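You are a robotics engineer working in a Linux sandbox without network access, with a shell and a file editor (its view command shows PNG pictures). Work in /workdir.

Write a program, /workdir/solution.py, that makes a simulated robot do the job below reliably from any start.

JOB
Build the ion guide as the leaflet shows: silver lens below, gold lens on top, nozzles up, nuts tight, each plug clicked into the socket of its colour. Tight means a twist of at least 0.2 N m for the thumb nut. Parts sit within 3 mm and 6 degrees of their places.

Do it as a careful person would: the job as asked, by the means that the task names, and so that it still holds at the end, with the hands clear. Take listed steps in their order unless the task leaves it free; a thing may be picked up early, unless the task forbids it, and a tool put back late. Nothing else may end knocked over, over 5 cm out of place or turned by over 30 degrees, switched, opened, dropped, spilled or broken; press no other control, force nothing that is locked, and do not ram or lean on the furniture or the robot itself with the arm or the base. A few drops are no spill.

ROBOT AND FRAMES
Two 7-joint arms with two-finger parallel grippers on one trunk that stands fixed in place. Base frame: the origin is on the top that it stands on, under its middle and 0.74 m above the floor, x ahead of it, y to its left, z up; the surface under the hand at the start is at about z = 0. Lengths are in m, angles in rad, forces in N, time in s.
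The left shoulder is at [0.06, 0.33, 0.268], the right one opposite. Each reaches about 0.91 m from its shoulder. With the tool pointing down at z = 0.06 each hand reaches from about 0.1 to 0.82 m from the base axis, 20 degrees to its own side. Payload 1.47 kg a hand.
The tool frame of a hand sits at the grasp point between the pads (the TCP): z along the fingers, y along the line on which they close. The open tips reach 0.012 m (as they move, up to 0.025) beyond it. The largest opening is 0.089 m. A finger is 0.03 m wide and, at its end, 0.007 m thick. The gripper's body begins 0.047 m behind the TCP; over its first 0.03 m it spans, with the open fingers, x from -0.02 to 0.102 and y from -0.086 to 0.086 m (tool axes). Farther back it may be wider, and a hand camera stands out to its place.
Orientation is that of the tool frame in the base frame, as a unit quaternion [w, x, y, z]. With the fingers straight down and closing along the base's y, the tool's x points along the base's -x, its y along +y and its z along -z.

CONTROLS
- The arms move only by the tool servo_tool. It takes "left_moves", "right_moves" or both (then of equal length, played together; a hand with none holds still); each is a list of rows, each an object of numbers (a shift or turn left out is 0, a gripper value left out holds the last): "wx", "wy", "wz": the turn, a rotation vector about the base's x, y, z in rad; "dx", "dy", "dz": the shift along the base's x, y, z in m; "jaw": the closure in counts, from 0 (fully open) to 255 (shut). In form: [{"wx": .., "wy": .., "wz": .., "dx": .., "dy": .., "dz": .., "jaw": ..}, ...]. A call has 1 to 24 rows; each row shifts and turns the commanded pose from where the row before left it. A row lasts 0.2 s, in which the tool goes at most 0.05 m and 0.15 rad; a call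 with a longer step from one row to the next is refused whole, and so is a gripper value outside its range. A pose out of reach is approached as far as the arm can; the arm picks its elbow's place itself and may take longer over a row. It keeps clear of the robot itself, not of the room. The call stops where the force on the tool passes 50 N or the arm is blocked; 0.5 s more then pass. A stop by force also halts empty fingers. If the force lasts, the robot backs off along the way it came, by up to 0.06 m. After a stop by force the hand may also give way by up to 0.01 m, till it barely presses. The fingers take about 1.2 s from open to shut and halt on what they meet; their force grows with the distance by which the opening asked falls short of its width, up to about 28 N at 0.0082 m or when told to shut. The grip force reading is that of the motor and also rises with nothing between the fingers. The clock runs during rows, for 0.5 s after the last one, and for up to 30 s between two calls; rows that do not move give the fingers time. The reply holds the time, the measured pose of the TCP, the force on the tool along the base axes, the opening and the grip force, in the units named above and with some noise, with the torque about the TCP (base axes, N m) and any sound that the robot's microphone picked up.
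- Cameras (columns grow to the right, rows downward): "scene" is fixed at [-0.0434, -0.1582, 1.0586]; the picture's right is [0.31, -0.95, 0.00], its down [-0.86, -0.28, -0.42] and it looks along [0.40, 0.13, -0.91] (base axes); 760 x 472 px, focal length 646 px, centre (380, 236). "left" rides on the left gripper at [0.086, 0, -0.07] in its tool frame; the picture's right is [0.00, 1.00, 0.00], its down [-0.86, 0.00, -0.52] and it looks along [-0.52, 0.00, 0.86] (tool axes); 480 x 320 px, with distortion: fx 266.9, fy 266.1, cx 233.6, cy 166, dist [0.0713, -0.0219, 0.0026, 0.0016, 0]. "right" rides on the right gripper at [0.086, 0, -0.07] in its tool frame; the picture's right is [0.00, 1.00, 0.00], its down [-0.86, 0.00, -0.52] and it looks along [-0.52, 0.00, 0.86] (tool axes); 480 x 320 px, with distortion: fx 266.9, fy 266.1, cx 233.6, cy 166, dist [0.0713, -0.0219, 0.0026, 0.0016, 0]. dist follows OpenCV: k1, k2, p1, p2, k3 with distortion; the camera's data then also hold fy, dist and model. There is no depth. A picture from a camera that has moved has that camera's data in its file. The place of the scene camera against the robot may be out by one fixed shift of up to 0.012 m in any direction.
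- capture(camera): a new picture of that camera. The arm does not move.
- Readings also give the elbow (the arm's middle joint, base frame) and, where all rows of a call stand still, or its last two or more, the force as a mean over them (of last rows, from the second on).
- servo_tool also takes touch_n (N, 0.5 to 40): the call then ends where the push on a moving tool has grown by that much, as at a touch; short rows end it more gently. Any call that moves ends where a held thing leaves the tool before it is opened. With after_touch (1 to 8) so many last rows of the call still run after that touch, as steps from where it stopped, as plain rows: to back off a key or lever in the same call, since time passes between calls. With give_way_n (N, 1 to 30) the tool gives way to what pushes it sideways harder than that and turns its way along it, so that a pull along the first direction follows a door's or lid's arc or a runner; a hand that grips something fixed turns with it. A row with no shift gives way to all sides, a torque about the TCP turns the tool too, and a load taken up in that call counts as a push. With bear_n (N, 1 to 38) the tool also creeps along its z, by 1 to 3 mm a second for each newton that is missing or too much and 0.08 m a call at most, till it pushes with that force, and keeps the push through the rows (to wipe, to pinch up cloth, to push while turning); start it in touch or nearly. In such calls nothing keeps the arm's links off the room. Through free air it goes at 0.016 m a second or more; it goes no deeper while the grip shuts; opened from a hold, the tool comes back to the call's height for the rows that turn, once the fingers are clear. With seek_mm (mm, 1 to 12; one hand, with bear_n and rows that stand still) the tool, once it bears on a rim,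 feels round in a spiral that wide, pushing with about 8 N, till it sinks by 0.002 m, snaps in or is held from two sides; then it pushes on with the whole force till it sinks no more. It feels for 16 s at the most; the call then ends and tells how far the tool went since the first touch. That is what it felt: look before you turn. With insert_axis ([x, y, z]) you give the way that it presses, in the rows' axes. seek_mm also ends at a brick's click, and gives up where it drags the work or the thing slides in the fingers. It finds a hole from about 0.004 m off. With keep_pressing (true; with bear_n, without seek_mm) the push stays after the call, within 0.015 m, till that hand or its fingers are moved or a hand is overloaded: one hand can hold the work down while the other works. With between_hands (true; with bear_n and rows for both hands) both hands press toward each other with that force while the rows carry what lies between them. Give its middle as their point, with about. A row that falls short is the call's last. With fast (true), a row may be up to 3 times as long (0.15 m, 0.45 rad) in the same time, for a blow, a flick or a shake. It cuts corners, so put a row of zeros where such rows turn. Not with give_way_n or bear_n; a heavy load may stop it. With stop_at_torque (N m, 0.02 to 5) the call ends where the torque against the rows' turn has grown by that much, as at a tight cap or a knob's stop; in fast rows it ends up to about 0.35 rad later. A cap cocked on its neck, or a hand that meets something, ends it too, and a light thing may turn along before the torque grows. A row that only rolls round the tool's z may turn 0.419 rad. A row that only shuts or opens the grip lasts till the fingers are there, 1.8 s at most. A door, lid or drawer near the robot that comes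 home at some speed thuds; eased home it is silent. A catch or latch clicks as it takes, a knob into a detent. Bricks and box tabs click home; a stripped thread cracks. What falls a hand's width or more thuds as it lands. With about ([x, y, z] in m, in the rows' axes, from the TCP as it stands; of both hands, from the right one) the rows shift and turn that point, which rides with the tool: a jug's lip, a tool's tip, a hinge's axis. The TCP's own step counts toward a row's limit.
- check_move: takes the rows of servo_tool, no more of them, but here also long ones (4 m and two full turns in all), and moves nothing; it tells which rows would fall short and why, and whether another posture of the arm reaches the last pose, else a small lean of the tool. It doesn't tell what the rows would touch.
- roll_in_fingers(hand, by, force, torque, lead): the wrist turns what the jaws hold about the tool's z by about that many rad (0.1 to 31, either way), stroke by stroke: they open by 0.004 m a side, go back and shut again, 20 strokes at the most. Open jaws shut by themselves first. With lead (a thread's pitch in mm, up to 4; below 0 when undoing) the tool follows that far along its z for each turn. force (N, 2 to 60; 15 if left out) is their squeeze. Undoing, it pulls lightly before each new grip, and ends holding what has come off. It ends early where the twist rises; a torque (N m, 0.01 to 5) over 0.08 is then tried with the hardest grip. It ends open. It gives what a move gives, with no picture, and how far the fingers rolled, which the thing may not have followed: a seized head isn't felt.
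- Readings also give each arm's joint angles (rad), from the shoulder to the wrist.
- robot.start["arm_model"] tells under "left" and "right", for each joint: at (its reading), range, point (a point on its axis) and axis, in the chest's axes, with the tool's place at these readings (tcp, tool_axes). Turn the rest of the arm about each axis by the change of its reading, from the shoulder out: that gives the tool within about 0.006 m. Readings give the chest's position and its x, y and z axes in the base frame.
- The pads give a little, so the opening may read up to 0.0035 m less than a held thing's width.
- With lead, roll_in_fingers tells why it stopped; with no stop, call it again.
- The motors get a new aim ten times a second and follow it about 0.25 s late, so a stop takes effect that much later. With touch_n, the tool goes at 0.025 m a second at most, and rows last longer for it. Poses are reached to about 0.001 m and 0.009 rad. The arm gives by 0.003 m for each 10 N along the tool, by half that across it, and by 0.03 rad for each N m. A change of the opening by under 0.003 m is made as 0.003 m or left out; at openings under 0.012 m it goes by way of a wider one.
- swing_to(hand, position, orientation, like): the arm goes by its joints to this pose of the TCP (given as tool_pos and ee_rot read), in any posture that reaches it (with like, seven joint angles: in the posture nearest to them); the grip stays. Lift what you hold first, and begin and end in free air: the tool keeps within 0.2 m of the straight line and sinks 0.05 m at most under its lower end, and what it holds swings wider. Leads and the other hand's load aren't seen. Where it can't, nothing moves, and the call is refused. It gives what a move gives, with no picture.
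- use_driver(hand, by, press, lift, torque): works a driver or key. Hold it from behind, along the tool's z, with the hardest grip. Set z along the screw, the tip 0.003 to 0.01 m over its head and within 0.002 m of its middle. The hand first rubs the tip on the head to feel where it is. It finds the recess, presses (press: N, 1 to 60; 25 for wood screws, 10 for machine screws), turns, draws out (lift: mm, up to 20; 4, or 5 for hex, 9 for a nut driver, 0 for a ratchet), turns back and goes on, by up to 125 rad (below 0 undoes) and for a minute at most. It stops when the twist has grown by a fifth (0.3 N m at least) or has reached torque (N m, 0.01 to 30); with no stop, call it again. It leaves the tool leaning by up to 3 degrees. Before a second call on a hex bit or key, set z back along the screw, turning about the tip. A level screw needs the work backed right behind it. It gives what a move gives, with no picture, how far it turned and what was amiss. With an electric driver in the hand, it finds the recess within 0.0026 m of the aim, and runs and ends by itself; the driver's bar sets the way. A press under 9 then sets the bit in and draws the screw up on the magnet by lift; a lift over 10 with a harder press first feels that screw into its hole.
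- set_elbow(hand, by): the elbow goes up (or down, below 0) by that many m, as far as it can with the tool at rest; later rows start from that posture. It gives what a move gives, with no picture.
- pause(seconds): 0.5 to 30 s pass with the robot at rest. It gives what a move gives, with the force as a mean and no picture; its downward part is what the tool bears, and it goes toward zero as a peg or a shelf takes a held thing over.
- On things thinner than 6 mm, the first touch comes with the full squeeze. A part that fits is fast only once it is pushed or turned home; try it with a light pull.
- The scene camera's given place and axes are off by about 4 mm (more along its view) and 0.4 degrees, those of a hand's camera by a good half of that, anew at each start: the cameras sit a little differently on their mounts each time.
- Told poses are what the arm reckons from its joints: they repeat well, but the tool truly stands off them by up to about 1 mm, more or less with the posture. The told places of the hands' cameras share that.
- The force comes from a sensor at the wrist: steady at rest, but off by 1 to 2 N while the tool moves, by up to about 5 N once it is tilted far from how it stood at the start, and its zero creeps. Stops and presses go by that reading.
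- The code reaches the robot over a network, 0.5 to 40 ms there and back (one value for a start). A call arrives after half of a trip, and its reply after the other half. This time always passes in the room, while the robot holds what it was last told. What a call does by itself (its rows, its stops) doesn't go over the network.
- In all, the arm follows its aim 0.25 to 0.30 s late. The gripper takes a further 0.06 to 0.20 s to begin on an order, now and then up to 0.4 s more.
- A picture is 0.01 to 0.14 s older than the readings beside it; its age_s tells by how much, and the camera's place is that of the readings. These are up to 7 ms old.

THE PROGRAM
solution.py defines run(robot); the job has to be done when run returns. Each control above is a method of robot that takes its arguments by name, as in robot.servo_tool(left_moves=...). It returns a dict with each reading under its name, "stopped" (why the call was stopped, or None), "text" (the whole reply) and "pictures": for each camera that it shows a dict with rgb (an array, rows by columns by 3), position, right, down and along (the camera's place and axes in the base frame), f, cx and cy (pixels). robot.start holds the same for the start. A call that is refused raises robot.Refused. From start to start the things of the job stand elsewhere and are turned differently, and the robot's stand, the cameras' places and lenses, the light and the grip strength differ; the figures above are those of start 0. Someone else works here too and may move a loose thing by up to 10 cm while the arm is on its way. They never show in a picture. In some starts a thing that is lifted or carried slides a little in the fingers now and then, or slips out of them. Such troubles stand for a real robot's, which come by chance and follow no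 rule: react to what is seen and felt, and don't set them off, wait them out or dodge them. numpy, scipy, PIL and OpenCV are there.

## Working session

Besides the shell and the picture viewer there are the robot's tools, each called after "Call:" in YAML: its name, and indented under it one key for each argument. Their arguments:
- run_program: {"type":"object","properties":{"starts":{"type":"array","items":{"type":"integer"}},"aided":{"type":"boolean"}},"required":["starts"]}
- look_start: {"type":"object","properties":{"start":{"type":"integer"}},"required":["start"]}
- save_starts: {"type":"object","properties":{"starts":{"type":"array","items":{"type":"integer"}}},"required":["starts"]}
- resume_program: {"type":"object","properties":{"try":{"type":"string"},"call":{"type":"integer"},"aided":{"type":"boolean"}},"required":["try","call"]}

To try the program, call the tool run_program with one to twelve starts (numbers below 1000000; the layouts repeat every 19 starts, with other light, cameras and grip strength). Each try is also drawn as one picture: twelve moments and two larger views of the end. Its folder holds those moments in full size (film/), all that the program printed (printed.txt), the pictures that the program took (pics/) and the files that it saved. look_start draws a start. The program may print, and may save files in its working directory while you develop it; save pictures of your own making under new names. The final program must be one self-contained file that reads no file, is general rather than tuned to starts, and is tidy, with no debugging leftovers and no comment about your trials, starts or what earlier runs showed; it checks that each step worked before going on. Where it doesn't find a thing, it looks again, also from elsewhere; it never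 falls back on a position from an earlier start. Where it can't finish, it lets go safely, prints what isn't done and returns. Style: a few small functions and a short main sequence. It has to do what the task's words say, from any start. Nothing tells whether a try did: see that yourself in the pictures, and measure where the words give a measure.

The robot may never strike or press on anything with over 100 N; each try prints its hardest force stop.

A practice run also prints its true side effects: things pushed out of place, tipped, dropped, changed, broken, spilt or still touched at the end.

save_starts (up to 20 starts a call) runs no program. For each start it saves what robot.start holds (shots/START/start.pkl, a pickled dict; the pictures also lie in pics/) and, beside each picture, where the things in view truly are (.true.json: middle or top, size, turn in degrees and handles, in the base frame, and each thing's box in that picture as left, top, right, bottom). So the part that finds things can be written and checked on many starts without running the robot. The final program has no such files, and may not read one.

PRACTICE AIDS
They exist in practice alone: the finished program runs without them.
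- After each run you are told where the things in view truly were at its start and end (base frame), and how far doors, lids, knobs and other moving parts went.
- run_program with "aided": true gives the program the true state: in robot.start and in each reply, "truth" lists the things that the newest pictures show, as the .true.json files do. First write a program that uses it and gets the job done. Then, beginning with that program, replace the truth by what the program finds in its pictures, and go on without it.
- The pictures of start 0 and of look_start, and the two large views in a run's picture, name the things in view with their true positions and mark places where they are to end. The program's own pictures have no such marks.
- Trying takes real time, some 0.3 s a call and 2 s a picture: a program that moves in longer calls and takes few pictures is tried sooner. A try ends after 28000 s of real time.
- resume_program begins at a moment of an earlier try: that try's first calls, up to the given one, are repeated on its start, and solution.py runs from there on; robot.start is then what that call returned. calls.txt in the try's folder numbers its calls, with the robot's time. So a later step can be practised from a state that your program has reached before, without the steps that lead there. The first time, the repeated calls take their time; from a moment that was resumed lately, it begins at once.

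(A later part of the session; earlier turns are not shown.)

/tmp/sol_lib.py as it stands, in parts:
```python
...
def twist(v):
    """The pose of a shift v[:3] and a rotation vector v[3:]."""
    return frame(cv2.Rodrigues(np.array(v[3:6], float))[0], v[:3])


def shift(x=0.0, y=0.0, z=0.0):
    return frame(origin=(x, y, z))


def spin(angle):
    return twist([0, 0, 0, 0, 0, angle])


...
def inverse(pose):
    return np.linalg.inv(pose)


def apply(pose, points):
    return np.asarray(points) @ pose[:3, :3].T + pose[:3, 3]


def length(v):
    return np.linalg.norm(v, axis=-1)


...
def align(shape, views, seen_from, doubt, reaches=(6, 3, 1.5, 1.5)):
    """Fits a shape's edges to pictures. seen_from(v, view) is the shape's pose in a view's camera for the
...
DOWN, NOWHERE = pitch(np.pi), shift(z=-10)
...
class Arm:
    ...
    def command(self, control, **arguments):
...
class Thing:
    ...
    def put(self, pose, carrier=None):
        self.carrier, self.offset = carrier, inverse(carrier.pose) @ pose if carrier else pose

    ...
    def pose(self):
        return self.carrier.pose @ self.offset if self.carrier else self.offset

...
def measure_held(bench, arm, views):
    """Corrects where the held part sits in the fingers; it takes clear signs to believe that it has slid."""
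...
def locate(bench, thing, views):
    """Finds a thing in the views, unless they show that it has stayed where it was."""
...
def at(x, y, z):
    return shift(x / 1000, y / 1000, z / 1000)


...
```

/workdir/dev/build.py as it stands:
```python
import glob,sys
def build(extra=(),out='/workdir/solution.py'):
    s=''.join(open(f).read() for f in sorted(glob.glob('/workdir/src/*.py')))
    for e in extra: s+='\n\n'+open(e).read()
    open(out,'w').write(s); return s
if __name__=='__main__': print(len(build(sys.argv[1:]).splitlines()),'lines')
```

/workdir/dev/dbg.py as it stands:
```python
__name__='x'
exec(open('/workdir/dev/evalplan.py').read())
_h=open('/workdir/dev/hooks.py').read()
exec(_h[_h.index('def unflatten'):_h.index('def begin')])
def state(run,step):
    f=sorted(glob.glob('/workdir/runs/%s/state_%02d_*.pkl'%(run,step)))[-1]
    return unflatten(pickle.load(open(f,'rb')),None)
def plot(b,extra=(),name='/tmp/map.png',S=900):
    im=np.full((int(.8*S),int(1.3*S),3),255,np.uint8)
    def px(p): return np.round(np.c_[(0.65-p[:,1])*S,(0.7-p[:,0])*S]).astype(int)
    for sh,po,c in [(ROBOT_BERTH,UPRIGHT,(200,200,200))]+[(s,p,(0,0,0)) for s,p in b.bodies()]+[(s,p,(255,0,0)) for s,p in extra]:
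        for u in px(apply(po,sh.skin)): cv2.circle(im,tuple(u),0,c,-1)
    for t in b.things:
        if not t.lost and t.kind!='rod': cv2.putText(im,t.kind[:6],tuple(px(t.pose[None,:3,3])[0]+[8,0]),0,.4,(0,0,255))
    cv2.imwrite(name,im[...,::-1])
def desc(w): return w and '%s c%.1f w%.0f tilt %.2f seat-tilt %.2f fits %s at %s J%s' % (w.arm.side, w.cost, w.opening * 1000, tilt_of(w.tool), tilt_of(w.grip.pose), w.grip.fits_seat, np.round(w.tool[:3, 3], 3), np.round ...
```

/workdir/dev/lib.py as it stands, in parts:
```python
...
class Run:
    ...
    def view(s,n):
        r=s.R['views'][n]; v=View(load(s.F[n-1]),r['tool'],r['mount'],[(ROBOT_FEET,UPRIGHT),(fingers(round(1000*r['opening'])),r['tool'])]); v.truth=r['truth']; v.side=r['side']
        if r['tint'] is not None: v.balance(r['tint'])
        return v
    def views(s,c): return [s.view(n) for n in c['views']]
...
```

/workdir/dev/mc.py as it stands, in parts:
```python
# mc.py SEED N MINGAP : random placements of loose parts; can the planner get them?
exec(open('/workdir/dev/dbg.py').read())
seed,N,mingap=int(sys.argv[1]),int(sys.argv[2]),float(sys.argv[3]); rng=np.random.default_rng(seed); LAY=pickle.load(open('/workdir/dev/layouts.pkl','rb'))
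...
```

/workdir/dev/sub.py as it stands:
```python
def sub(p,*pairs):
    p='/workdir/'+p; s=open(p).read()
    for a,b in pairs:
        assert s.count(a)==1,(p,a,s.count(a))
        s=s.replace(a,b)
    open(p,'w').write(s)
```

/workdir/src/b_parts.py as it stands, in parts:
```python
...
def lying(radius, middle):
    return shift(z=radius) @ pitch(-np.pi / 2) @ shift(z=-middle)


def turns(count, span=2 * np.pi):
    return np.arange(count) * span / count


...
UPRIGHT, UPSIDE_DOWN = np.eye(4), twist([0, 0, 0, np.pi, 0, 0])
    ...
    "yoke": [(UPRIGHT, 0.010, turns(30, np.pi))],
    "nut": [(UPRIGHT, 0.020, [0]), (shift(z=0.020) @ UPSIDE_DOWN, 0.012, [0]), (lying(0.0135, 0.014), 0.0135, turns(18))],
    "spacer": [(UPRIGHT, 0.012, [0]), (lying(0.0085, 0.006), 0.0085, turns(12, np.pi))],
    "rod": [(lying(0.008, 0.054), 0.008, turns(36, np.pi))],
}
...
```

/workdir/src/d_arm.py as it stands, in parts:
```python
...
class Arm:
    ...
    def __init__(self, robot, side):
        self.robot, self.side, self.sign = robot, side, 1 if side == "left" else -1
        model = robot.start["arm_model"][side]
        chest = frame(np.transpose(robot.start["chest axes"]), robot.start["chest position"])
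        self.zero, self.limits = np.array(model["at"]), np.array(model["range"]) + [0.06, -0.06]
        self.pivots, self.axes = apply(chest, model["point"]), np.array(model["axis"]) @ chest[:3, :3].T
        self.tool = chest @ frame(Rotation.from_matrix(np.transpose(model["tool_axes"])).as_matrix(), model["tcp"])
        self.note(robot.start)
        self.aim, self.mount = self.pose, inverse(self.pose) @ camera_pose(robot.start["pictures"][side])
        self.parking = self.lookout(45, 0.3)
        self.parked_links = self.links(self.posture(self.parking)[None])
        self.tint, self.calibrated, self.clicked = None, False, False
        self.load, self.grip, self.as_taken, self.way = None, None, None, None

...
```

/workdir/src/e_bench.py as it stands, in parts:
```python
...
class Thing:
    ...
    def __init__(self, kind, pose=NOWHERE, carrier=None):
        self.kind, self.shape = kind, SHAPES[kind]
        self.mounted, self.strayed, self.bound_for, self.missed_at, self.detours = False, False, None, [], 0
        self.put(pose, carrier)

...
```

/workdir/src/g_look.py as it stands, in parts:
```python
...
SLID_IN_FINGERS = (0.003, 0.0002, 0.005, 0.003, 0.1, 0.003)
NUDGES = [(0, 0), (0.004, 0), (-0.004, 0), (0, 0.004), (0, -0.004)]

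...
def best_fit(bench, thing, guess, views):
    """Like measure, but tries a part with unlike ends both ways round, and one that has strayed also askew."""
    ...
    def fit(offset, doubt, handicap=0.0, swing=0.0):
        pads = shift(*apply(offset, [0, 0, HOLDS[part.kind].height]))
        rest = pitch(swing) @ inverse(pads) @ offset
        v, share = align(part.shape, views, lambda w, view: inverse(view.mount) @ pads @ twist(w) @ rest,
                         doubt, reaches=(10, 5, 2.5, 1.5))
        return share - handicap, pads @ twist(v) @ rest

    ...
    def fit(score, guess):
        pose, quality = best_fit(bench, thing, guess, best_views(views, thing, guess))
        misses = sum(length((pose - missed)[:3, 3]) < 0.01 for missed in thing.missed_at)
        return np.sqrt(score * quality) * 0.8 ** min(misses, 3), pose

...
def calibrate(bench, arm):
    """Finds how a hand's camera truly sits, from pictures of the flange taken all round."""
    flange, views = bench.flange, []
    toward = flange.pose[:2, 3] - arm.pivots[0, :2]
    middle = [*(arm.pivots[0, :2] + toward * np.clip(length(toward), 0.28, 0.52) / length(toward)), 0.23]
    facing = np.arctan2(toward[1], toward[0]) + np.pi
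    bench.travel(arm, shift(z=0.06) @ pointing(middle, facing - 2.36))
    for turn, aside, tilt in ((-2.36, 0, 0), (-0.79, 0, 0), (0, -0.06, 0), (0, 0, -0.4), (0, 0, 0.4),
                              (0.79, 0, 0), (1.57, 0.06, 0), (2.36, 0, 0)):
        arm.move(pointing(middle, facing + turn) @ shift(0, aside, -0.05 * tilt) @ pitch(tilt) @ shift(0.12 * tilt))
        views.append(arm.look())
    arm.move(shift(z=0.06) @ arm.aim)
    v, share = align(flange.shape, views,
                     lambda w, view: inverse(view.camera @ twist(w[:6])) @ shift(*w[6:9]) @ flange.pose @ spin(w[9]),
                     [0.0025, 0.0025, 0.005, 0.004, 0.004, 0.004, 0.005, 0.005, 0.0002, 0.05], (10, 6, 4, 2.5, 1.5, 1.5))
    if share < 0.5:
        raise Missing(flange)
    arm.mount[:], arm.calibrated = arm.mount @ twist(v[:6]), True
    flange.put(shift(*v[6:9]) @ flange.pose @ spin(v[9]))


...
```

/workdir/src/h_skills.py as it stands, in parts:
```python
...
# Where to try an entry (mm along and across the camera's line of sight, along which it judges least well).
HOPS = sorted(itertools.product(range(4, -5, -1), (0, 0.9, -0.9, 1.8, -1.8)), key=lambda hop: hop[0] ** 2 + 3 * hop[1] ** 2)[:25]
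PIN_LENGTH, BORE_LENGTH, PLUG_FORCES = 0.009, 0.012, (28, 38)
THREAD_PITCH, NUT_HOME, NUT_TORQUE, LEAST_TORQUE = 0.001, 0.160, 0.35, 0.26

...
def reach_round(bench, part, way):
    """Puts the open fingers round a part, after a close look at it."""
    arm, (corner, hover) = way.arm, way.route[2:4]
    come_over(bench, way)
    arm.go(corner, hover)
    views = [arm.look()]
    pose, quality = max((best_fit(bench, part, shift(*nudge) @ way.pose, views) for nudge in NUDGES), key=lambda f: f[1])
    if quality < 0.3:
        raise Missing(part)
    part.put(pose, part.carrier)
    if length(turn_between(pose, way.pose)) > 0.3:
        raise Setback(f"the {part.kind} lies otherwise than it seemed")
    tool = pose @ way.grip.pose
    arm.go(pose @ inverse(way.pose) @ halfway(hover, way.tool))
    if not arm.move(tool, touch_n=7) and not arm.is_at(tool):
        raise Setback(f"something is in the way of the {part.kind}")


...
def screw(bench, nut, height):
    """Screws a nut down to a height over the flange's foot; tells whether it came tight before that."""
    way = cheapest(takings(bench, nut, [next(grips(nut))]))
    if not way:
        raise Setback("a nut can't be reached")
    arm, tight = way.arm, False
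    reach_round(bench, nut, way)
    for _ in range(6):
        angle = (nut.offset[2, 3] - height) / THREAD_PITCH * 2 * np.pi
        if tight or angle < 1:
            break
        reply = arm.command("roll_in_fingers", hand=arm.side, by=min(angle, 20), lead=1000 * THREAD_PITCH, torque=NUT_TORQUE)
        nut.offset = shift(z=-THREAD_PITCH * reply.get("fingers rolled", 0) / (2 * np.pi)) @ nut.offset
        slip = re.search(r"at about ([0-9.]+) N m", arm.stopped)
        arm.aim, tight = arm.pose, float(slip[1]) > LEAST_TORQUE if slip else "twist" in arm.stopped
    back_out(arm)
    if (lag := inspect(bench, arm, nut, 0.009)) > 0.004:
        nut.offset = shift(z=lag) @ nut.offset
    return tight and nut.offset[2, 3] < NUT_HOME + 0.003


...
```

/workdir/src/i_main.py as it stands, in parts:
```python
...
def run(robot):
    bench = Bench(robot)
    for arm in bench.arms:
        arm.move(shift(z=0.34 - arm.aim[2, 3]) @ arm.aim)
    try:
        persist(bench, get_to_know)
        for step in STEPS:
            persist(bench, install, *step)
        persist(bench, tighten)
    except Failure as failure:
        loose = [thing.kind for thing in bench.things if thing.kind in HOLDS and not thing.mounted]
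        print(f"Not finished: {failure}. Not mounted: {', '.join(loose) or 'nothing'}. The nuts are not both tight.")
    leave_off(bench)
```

```bash
cd /workdir && cat dev/evalplan.py dev/lib.py dev/evalheld.py dev/ev.py dev/brief.py | head -200; python dev/ev.py runs/028_*
```

```text
exec(open('/workdir/dev/lib.py').read())
class R: pass
def blank_bench(i):
    r=R(); r.start=pickle.load(open(f'/workdir/shots/{i}/start.pkl','rb')); return Bench(r)
def truth_bench(i):
    b=blank_bench(i)
    for t in survey(i)[1]:
        k=NAMES[t['name']]; p=tpose(t)
        if k=='leaflet': p=shift(t['centre'][0]-.0965,t['centre'][1],0)@pitch(-LEAFLET_SLOPE)
        if k=='rod' or any(x.kind==k and length(x.pose[:3,3]-p[:3,3])<.01 for x in b.things): continue
        [x for x in b.all(k) if x.lost][0].put(p)
    return b
def tl(r): return np.arctan2(r.tool[2,0],-r.tool[2,2])
def plan_step(b,kind,seat):
    txt=kind[:3]+':'; b.plans={}
    for _ in range(4):
        P=[p for p in b.all(kind) if not p.lost]
        if not P: return txt+'NOT IN TRUTH'
        p=P[0]; w=taking_for_seat(b,p,seat)
        if w:
            l=way_to_seat(b,w.arm,p,w.grip,seat)
            p.put(seat,b.flange); p.mounted=True
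            return txt+'%s%.1f c%.1f+%.1f g%.1f s%d'%(w.arm.side[0],tl(w),w.cost,l.cost,w.grip.cost,1000*(l.tool-l.pose@l.grip.pose)[2,3]+.5)
        w=taking_for_detour(b,p,seat)
        if not w: break
        l=cheapest(ways_aside(b,w.arm,p,w.grip,seat)) or cheapest(ways_aside(b,w.arm,p,w.grip,None))
        txt+='via(%s%.1f c%.1f g%.1f to %s z%.1f)'%(w.arm.side[0],tl(w),w.cost,w.grip.cost,np.round(l.pose[:2,3],2),l.pose[2,2]); p.put(l.pose)
    txt+='FAIL at %s'%np.round(p.pose[:2,3],3); p.put(seat,b.flange); p.mounted=True
    return txt
if __name__=='__main__':
  for i in map(int,sys.argv[1:]):
    b=truth_bench(i); t0=time.time()
    out=[plan_step(b,kind,b.flange.pose@(shift(z=.034) if a=='yoke' else UPRIGHT)@s) for kind,a,s in STEPS]
    print(i,'%.0fs'%(time.time()-t0),' | '.join(out),flush=True)
import sys,glob,json,pickle,time
sys.path.insert(0,'/workdir/dev')
from build import build
exec(compile(build(out='/tmp/sol_lib.py'),'/tmp/sol_lib.py','exec'))
from cam import load
from mont import mont
np.set_printoptions(precision=4,suppress=True,linewidth=170)
def draw(view,bodies,scale=3,crop=None,col=(255,0,255),self_only=False):
    im=cv2.resize(view.rgb.astype(np.uint8),None,fx=scale,fy=scale,interpolation=cv2.INTER_CUBIC)
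    allp=[]
    for sh,po in bodies:
        _,px,_=view.outline(sh,po); allp.append(px)
        for u in px: cv2.circle(im,tuple(np.round((u+.5)*scale-.5).astype(int)),1 if scale>2 else 0,col,-1)
    if crop:
        px=np.vstack(allp); c=((px.min(0)+px.max(0))/2*scale).astype(int) if len(px) else np.array([240,160])*scale
        im=cv2.getRectSubPix(im,crop,tuple(map(float,c)))
    return im
def tpose(t,z=None):
    p=shift(t['centre'][0],t['centre'][1],t['foot_top_z'][0] if z is None else z)@spin(np.radians(t['yaw']))
    if 'plug' in t['name'] and 'stand' not in t['name']:
        p=shift(*t['centre'])@spin(np.radians(t['yaw']))@pitch(-np.pi/2)@shift(0,0,-0.0165)
    return p
NAMES={'guide flange':'flange','entrance lens':'silver lens','exit lens':'gold lens','rod yoke':'yoke','lens spacer':'spacer','pole rod':'rod','thumb nut':'nut','red shorting plug':'red plug','blue shorting plug':'blue plug','plug stand':'stand','rod stand':'rack','ion guide leaflet':'leaflet','lens rest':'tray'}
def survey(i):
    return pickle.load(open(glob.glob('/workdir/runs/01[12]_start%d/survey.pkl'%(19+i))[0],'rb'))
MOUNT = shift(0.0857, 0, -0.0705) @ pitch(-0.5432) @ spin(np.pi / 2)
FLAT=[.005,.005,.002,.01,.01,.1]

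def hview(pic,opening=.089,corr=np.eye(4)):
    tool=camera_pose(pic)@inverse(MOUNT); return View(pic,tool,MOUNT@corr,[(fingers(round(opening*1000)),tool)])

def sviews(i):
    pics,truth=survey(i); V=[]
    for h in('left','right'):
        W=[hview(p[3]) for p in pics if p[0]==h]
        for v in W: v.blockers.append((ROBOT_FEET,np.eye(4))); v.hand=h
        t=table_tint(W)
        for v in W: v.balance(t)
        V+=W
    return V,truth
class Run:
    def __init__(s,d):
        s.d=d if d.startswith('/') else '/workdir/runs/'+d; s.R=pickle.load(open(s.d+'/rec.pkl','rb')); s.F=[f for f in sorted(glob.glob(s.d+'/pics/*.png'),key=lambda f:int(f.split('/')[-1].split('_')[0])) if '/000_' not in f]
        s.calls=s.R['calls']
    def view(s,n):
        r=s.R['views'][n]; v=View(load(s.F[n-1]),r['tool'],r['mount'],[(ROBOT_FEET,UPRIGHT),(fingers(round(1000*r['opening'])),r['tool'])]); v.truth=r['truth']; v.side=r['side']
        if r['tint'] is not None: v.balance(r['tint'])
        return v
    def views(s,c): return [s.view(n) for n in c['views']]
    def at(s,n,name=None): return [c for c in s.calls if c['n']==n and name in(None,c['name'])]
exec(open('/workdir/dev/lib.py').read())
import collections
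cases=[]
for rn in sys.argv[1:]:
    R=Run(rn); last=None
    for c in R.calls:
        if c['name']!='held': continue
        if len(c['views'])==2: anchor=c['offset']; k=0
        k+=1
        if k>2: continue
        V=R.views(c); T=[t for t in V[-1].truth if NAMES.get(t['name'])==c['kind']]
        if not T: continue
        sh=SHAPES[c['kind']]; m=apply(V[-1].tool@anchor,sh.middle); t=min(T,key=lambda t:length(m-t['centre']))
        if length(m-t['centre'])<0.01:
            for v in V: v.rgb=v.tones=None
            cases.append((c['kind'],k,anchor,V,np.array(t['centre'])))
def fit(kind,anchor,V,doubt,trust):
    pads=shift(*apply(anchor,[0,0,HOLDS[kind].height])); rest=inverse(pads)@anchor
    v,share=align(SHAPES[kind],V,lambda w,view: inverse(view.mount)@pads@twist(w)@rest,doubt,(10,5,2.5,1.5),trust)
    return pads@twist(v)@rest
for name,doubt,trust in [('none',None,0),('old',(.002,.0002,.0007,.003,.015,.003),300),('iso1 30',(.001,.0002,.001,.003,.015,.003),30),('iso1 10',(.001,.0002,.001,.003,.015,.003),10),('iso.7 20',(.0007,.0002,.0007,.003,.015,.003),20)]:
    E=collections.defaultdict(list)
    for kind,k,anchor,V,c in cases:
        o=fit(kind,anchor,V,doubt,trust) if doubt else anchor
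        e=(apply(V[-1].tool@o,SHAPES[kind].middle)-c)*1000; y=V[-1].tool[:3,1]
        E[kind.split()[-1]].append([e@np.cross(y,[0,0,1]),e@y,e[2]])
    print(name,*['\n   %-7s n%d mean %s sd %s max %s'%(k,len(e),np.round(np.mean(e,0),1),np.round(np.std(e,0),1),np.round(np.abs(e).max(0),1)) for k,e in E.items()])
import sys,re,itertools
# ev.py runs/X... : one line per step with the setbacks
for d in sys.argv[1:]:
    print('==',d); steps=[]
    for l in open(d+'/log.txt'):
        w=l.split()
        if ' STEP ' in l: steps.append([' '.join(w[3:4]+w[5:] or w[3:])+'@'+w[0]])
        elif 'RECOVER' in l: steps[-1].append(re.sub(r"the |is not where it should be|[\"']|Setback|hand |arm ",'',l.split('RECOVER')[1].strip()).replace(' )',')'))
        elif 'left the tool' in l: steps[-1].append('SLIP@'+w[0])
        elif 'SET_DOWN' in l: steps[-1].append('down')
        elif 'Error' in l: steps[-1].append(l.strip()[:80])
        elif 'STOP' in l and 'touch' not in l: steps[-1].append('STOP@'+w[0]+l.split('STOP')[1][:30].strip())
    for s in steps:
        if len(s)>1: print(' ',' '.join(k+('x%d'%n if n>1 else '') for k,n in ((k,len(list(g))) for k,g in itertools.groupby(s)))[:420])
import sys,re
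# brief.py runs/X [from_call to_call] : compact log
for d in [a for a in sys.argv[1:] if not a.isdigit()]:
    R=[int(a) for a in sys.argv[1:] if a.isdigit()]; print('==',d)
    for l in open(d+'/log.txt'):
        m=re.match(r'(\d+) ',l)
        if R and (not m or not R[0]<=int(m[1])<=R[1]): continue
        if not R and (' . ' in l and 'touch' not in l and 'heard' not in l and 'STOP' not in l or 'discover' in l or 'STEP' in l or not m and not l.startswith(('Setback','Missing','  File'))and 'Error' not in l): continue
        l=re.sub(r'\s+',' ',l).replace('[ ','[').replace(' ]',']').replace("{'touch_n': ",'t').replace('-0. ','0 ').replace('0. ','0 ').replace('-0.]','0]').replace(', ',' ')
        print(l[:210])
== runs/028_start105
  1 blue plug@133 down
  10 yoke@424 Blocked(left cant get down there)x2 Missing(yoke)x2 down
== runs/028_start107
  0 red plug@105 down
== runs/028_start108
  0 red plug@105 down
  1 blue plug@148 down
  4 spacer@252 Missing(spacer)
  12 spacer@559 Missing(spacer)x2
== runs/028_start109
  0 red plug@105 down
  3 spacer@213 SLIP@225 Missing(spacer) down
  6 rod@389 Missing(rod)x2 Blocked(left found no way)x3 Missing(rod) Blocked(no rod can be reached)
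== runs/028_start110
  0 red plug@105 down
  1 blue plug@150 down
  10 yoke@440 Blocked(left found no way) down
  11 spacer@490 Blocked(right cant get down there)
  15 nut@615 Missing(nut)
== runs/028_start112
  0 red plug@105 Missing(red plug)x4 Blocked(no red plug can be reached)
== runs/028_start113
  3 spacer@190 SLIP@204 Missing(spacer)x2
== runs/028_start95
  0 red plug@105 down
  1 blue plug@149 down
== runs/028_start96
  0 red plug@105 Blocked(right cant get down there) Blocked(left cant get down there)x2 down Blocked(right cant get down there) down
  1 blue plug@163 Blocked(left found no way)
  5 yoke@288 down
  10 yoke@455 down Missing(yoke)
  13 gold lens@619 SLIP@629 Missing(gold lens) down
== runs/028_start97
  0 red plug@105 down
  1 blue plug@150 down
  10 yoke@441 down
  14 nut@582 Blocked(left found no way)x2
== runs/028_start98
  10 yoke@413 Blocked(left found no way) down
  11 spacer@464 Blocked(right cant get down there)
  14 nut@559 Blocked(left did not get through) Missing(nut)
== runs/028_start99
  0 red plug@105 down
  1 blue plug@149 down
  10 yoke@441 down
```

```bash
cd /workdir && cat > /tmp/t.py <<'E'
exec(open('/workdir/dev/dbg.py').read())
def bench_of(c, run, step):
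    b=state(run,step); me=None
    for t,(k,p,o,is_me,m) in zip(b.things,c['things']):
        if p is not None: t.put(p)
        t.mounted=m
        if is_me: me=t
    return b,me
R=Run('028_start113')
for c in R.calls:
    if c['name']=='locate':
        b,me=bench_of(c,'028_start113',3); me.strayed=True; me.put(NOWHERE); me.bound_for=c['bound_for']
        V=R.views(c); t0=time.time(); locate(b,me,V)
        mid=apply(me.pose,me.shape.middle)
        T=[t for v in V for t in v.truth if NAMES.get(t['name'])==c['kind']]
        t=min(T,key=lambda t:length(mid-t['centre']))
        print(c['n'],c['kind'],'%.0fs'%(time.time()-t0),mid,me.pose[:3,2],t['centre'],t['tilt'])
R=Run('028_start109')
for n in (437,463,489):
  for c in R.at(n,'held'):
    b,me=bench_of(c,'028_start109',6); V=R.views(c); arm=b.arms[V[0].side=='right']
    arm.pose=V[-1].tool; arm.load=me; me.carrier=arm; me.offset=c['offset']; arm.as_taken=c['as_taken']
    q=measure_held(b,arm,V); mid=apply(me.pose,me.shape.middle)
    T=[t for v in V for t in v.truth if NAMES.get(t['name'])==c['kind']]
    t=min(T,key=lambda t:length(mid-t['centre']))
    print(n,q,mid,me.pose[:3,2],t['centre'],t['tilt'])
E
python /tmp/t.py
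```

```text
253 spacer 12s [ 0.3563 -0.0821  0.023 ] [ 0. -0.  1.] [0.357, -0.082, 0.024] 0
303 spacer 10s [ 0.357  -0.0825  0.023 ] [-0.  0.  1.] [0.357, -0.082, 0.024] 0
437 0.56795096 [0.3501 0.1442 0.1017] [-0.0097  0.0066  0.9999] [0.345, 0.147, 0.102] 6
463 0.6773422 [0.3384 0.153  0.0991] [ 0.1408 -0.1008  0.9849] [0.339, 0.152, 0.1] 11
489 0.65865993 [0.3373 0.1521 0.0963] [ 0.1507 -0.1032  0.9832] [0.338, 0.151, 0.097] 11
```

```bash
cd /workdir && awk 'length>120 {print FILENAME": "FNR": "length}' src/*.py; grep -h REFUSED runs/02[678]*/log.txt | awk '{print $4}' | sort | uniq -c; python dev/build.py && (python -m pyflakes solution.py 2>&1 | head); python - <<'E'
import ast,re
s=open('/workdir/solution.py').read(); t=ast.parse(s)
names=[n.name for n in ast.walk(t) if isinstance(n,(ast.FunctionDef,ast.ClassDef))]+[x.id for n in t.body if isinstance(n,ast.Assign) for x in ast.walk(n.targets[0]) if isinstance(x,ast.Name)]
print([n for n in names if len(re.findall(r'\b'+n+r'\b',s))<2])
print(len([n for n in ast.walk(t) if isinstance(n,ast.FunctionDef)]))
print(sorted([(n.end_lineno-n.lineno+1,n.name) for n in ast.walk(t) if isinstance(n,ast.FunctionDef)])[-12:])
E
cat dev/mc.py
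```

```text
src/b_parts.py: 100: 122
src/g_look.py: 157: 121
src/h_skills.py: 6: 129
src/h_skills.py: 40: 121
src/h_skills.py: 214: 125
     80 swing_to
1588 lines
python3.13: No module named pyflakes
[]
151
[(16, 'set_down'), (17, 'solve'), (18, 'measure_held'), (19, 'align'), (19, 'calibrate'), (19, 'feel_in'), (19, 'screw'), (20, 'install'), (20, 'score_map'), (21, 'ground_maps'), (22, 'guesses'), (29, 'reach')]
# mc.py SEED N MINGAP : random placements of loose parts; can the planner get them?
exec(open('/workdir/dev/dbg.py').read())
seed,N,mingap=int(sys.argv[1]),int(sys.argv[2]),float(sys.argv[3]); rng=np.random.default_rng(seed); LAY=pickle.load(open('/workdir/dev/layouts.pkl','rb'))
def sample_case(rng):
    i=int(rng.integers(19)); b=unflatten(pickle.load(open(LAY[i],'rb')),None); kind=rng.choice(['red plug','red plug','spacer','spacer','nut','yoke','yoke']); p=b.all(kind)[0]; bodies=b.bodies(p)
    while 1:
        pose=shift(rng.uniform(0,.57),rng.uniform(-.45,.45))@spin(rng.uniform(0,6.283))@RESTS[kind][0][0]
        g=clearance(p.shape,pose,bodies,.1); L=apply(inverse(b.leaflet.pose),apply(pose,p.shape.skin))
        if g>mingap and not ((L[:,2]<0)&(abs(L[:,1])<.21+mingap)).any() and g<.07: break
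    p.put(pose); return i,b,p,g
def judge(b,p):
    if next(takings(b,p,grips(p)),None): return 'take'
    return 'shove' if next(shovings(b,p),None) else 'NONE'
if __name__=='x' and N:
  for k in range(N):
    i,b,p,g=sample_case(rng); t0=time.time(); r=judge(b,p)
    near=sorted((round(1000*clearance(p.shape,p.pose,[(t.shape,t.pose)],.2)),t.kind) for t in b.things if t is not p)[:3]
    print(seed,k,'L%d'%i,p.kind,r,np.round(apply(p.pose,p.shape.middle)[:2],3),'gap %.0f'%(g*1000),near if r!='take' else '','%.0fs'%(time.time()-t0),flush=True)
```

```bash
cd /workdir && cat > /tmp/e.py <<'E'
exec(open('/workdir/dev/sub.py').read())
sub('src/b_parts.py',('''    "nut": [(UPRIGHT, 0.020, [0]), (shift(z=0.020) @ UPSIDE_DOWN, 0.012, [0]), (lying(0.0135, 0.014), 0.0135, turns(18))],
''','''    "nut": [(UPRIGHT, 0.020, [0]), (shift(z=0.020) @ UPSIDE_DOWN, 0.012, [0]),
            (lying(0.0135, 0.014), 0.0135, turns(18))],
'''))
sub('src/g_look.py',('''    v, share = align(flange.shape, views,
                     lambda w, view: inverse(view.camera @ twist(w[:6])) @ shift(*w[6:9]) @ flange.pose @ spin(w[9]),
                     [0.0025, 0.0025, 0.005, 0.004, 0.004, 0.004, 0.005, 0.005, 0.0002, 0.05], (10, 6, 4, 2.5, 1.5, 1.5))
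''','''    v, share = align(flange.shape, views,
                     lambda w, view: inverse(view.camera @ twist(w[:6])) @ shift(*w[6:9]) @ flange.pose @ spin(w[9]),
                     CAMERA_AND_FLANGE, reaches=(10, 6, 4, 2.5, 1.5, 1.5))
'''),('''NUDGES = [''','''CAMERA_AND_FLANGE = (0.0025, 0.0025, 0.005, 0.004, 0.004, 0.004, 0.005, 0.005, 0.0002, 0.05)
NUDGES = ['''))
sub('src/h_skills.py',('''HOPS = sorted(itertools.product(range(4, -5, -1), (0, 0.9, -0.9, 1.8, -1.8)), key=lambda hop: hop[0] ** 2 + 3 * hop[1] ** 2)[:25]
''','''HOPS = sorted(itertools.product(range(4, -5, -1), (0, 0.9, -0.9, 1.8, -1.8)),
              key=lambda hop: hop[0] ** 2 + 3 * hop[1] ** 2)[:25]
'''),('''    pose, quality = max((best_fit(bench, part, shift(*nudge) @ way.pose, views) for nudge in NUDGES), key=lambda f: f[1])
''','''    fits = (best_fit(bench, part, shift(*nudge) @ way.pose, views) for nudge in NUDGES)
    pose, quality = max(fits, key=lambda fit: fit[1])
'''),('''        reply = arm.command("roll_in_fingers", hand=arm.side, by=min(angle, 20), lead=1000 * THREAD_PITCH, torque=NUT_TORQUE)
''','''        reply = arm.command("roll_in_fingers", hand=arm.side, by=min(angle, 20), lead=1000 * THREAD_PITCH,
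                            torque=NUT_TORQUE)
'''))
sub('src/i_main.py',('''    except Failure as failure:
''','''    except (Failure, robot.Refused) as failure:
'''))
E
python /tmp/e.py; python dev/build.py dev/hooks.py; python -c "import solution"; awk 'length>120' src/*.py | wc -l; cp -r src old/src_029
```

```text
1696 lines
0
```

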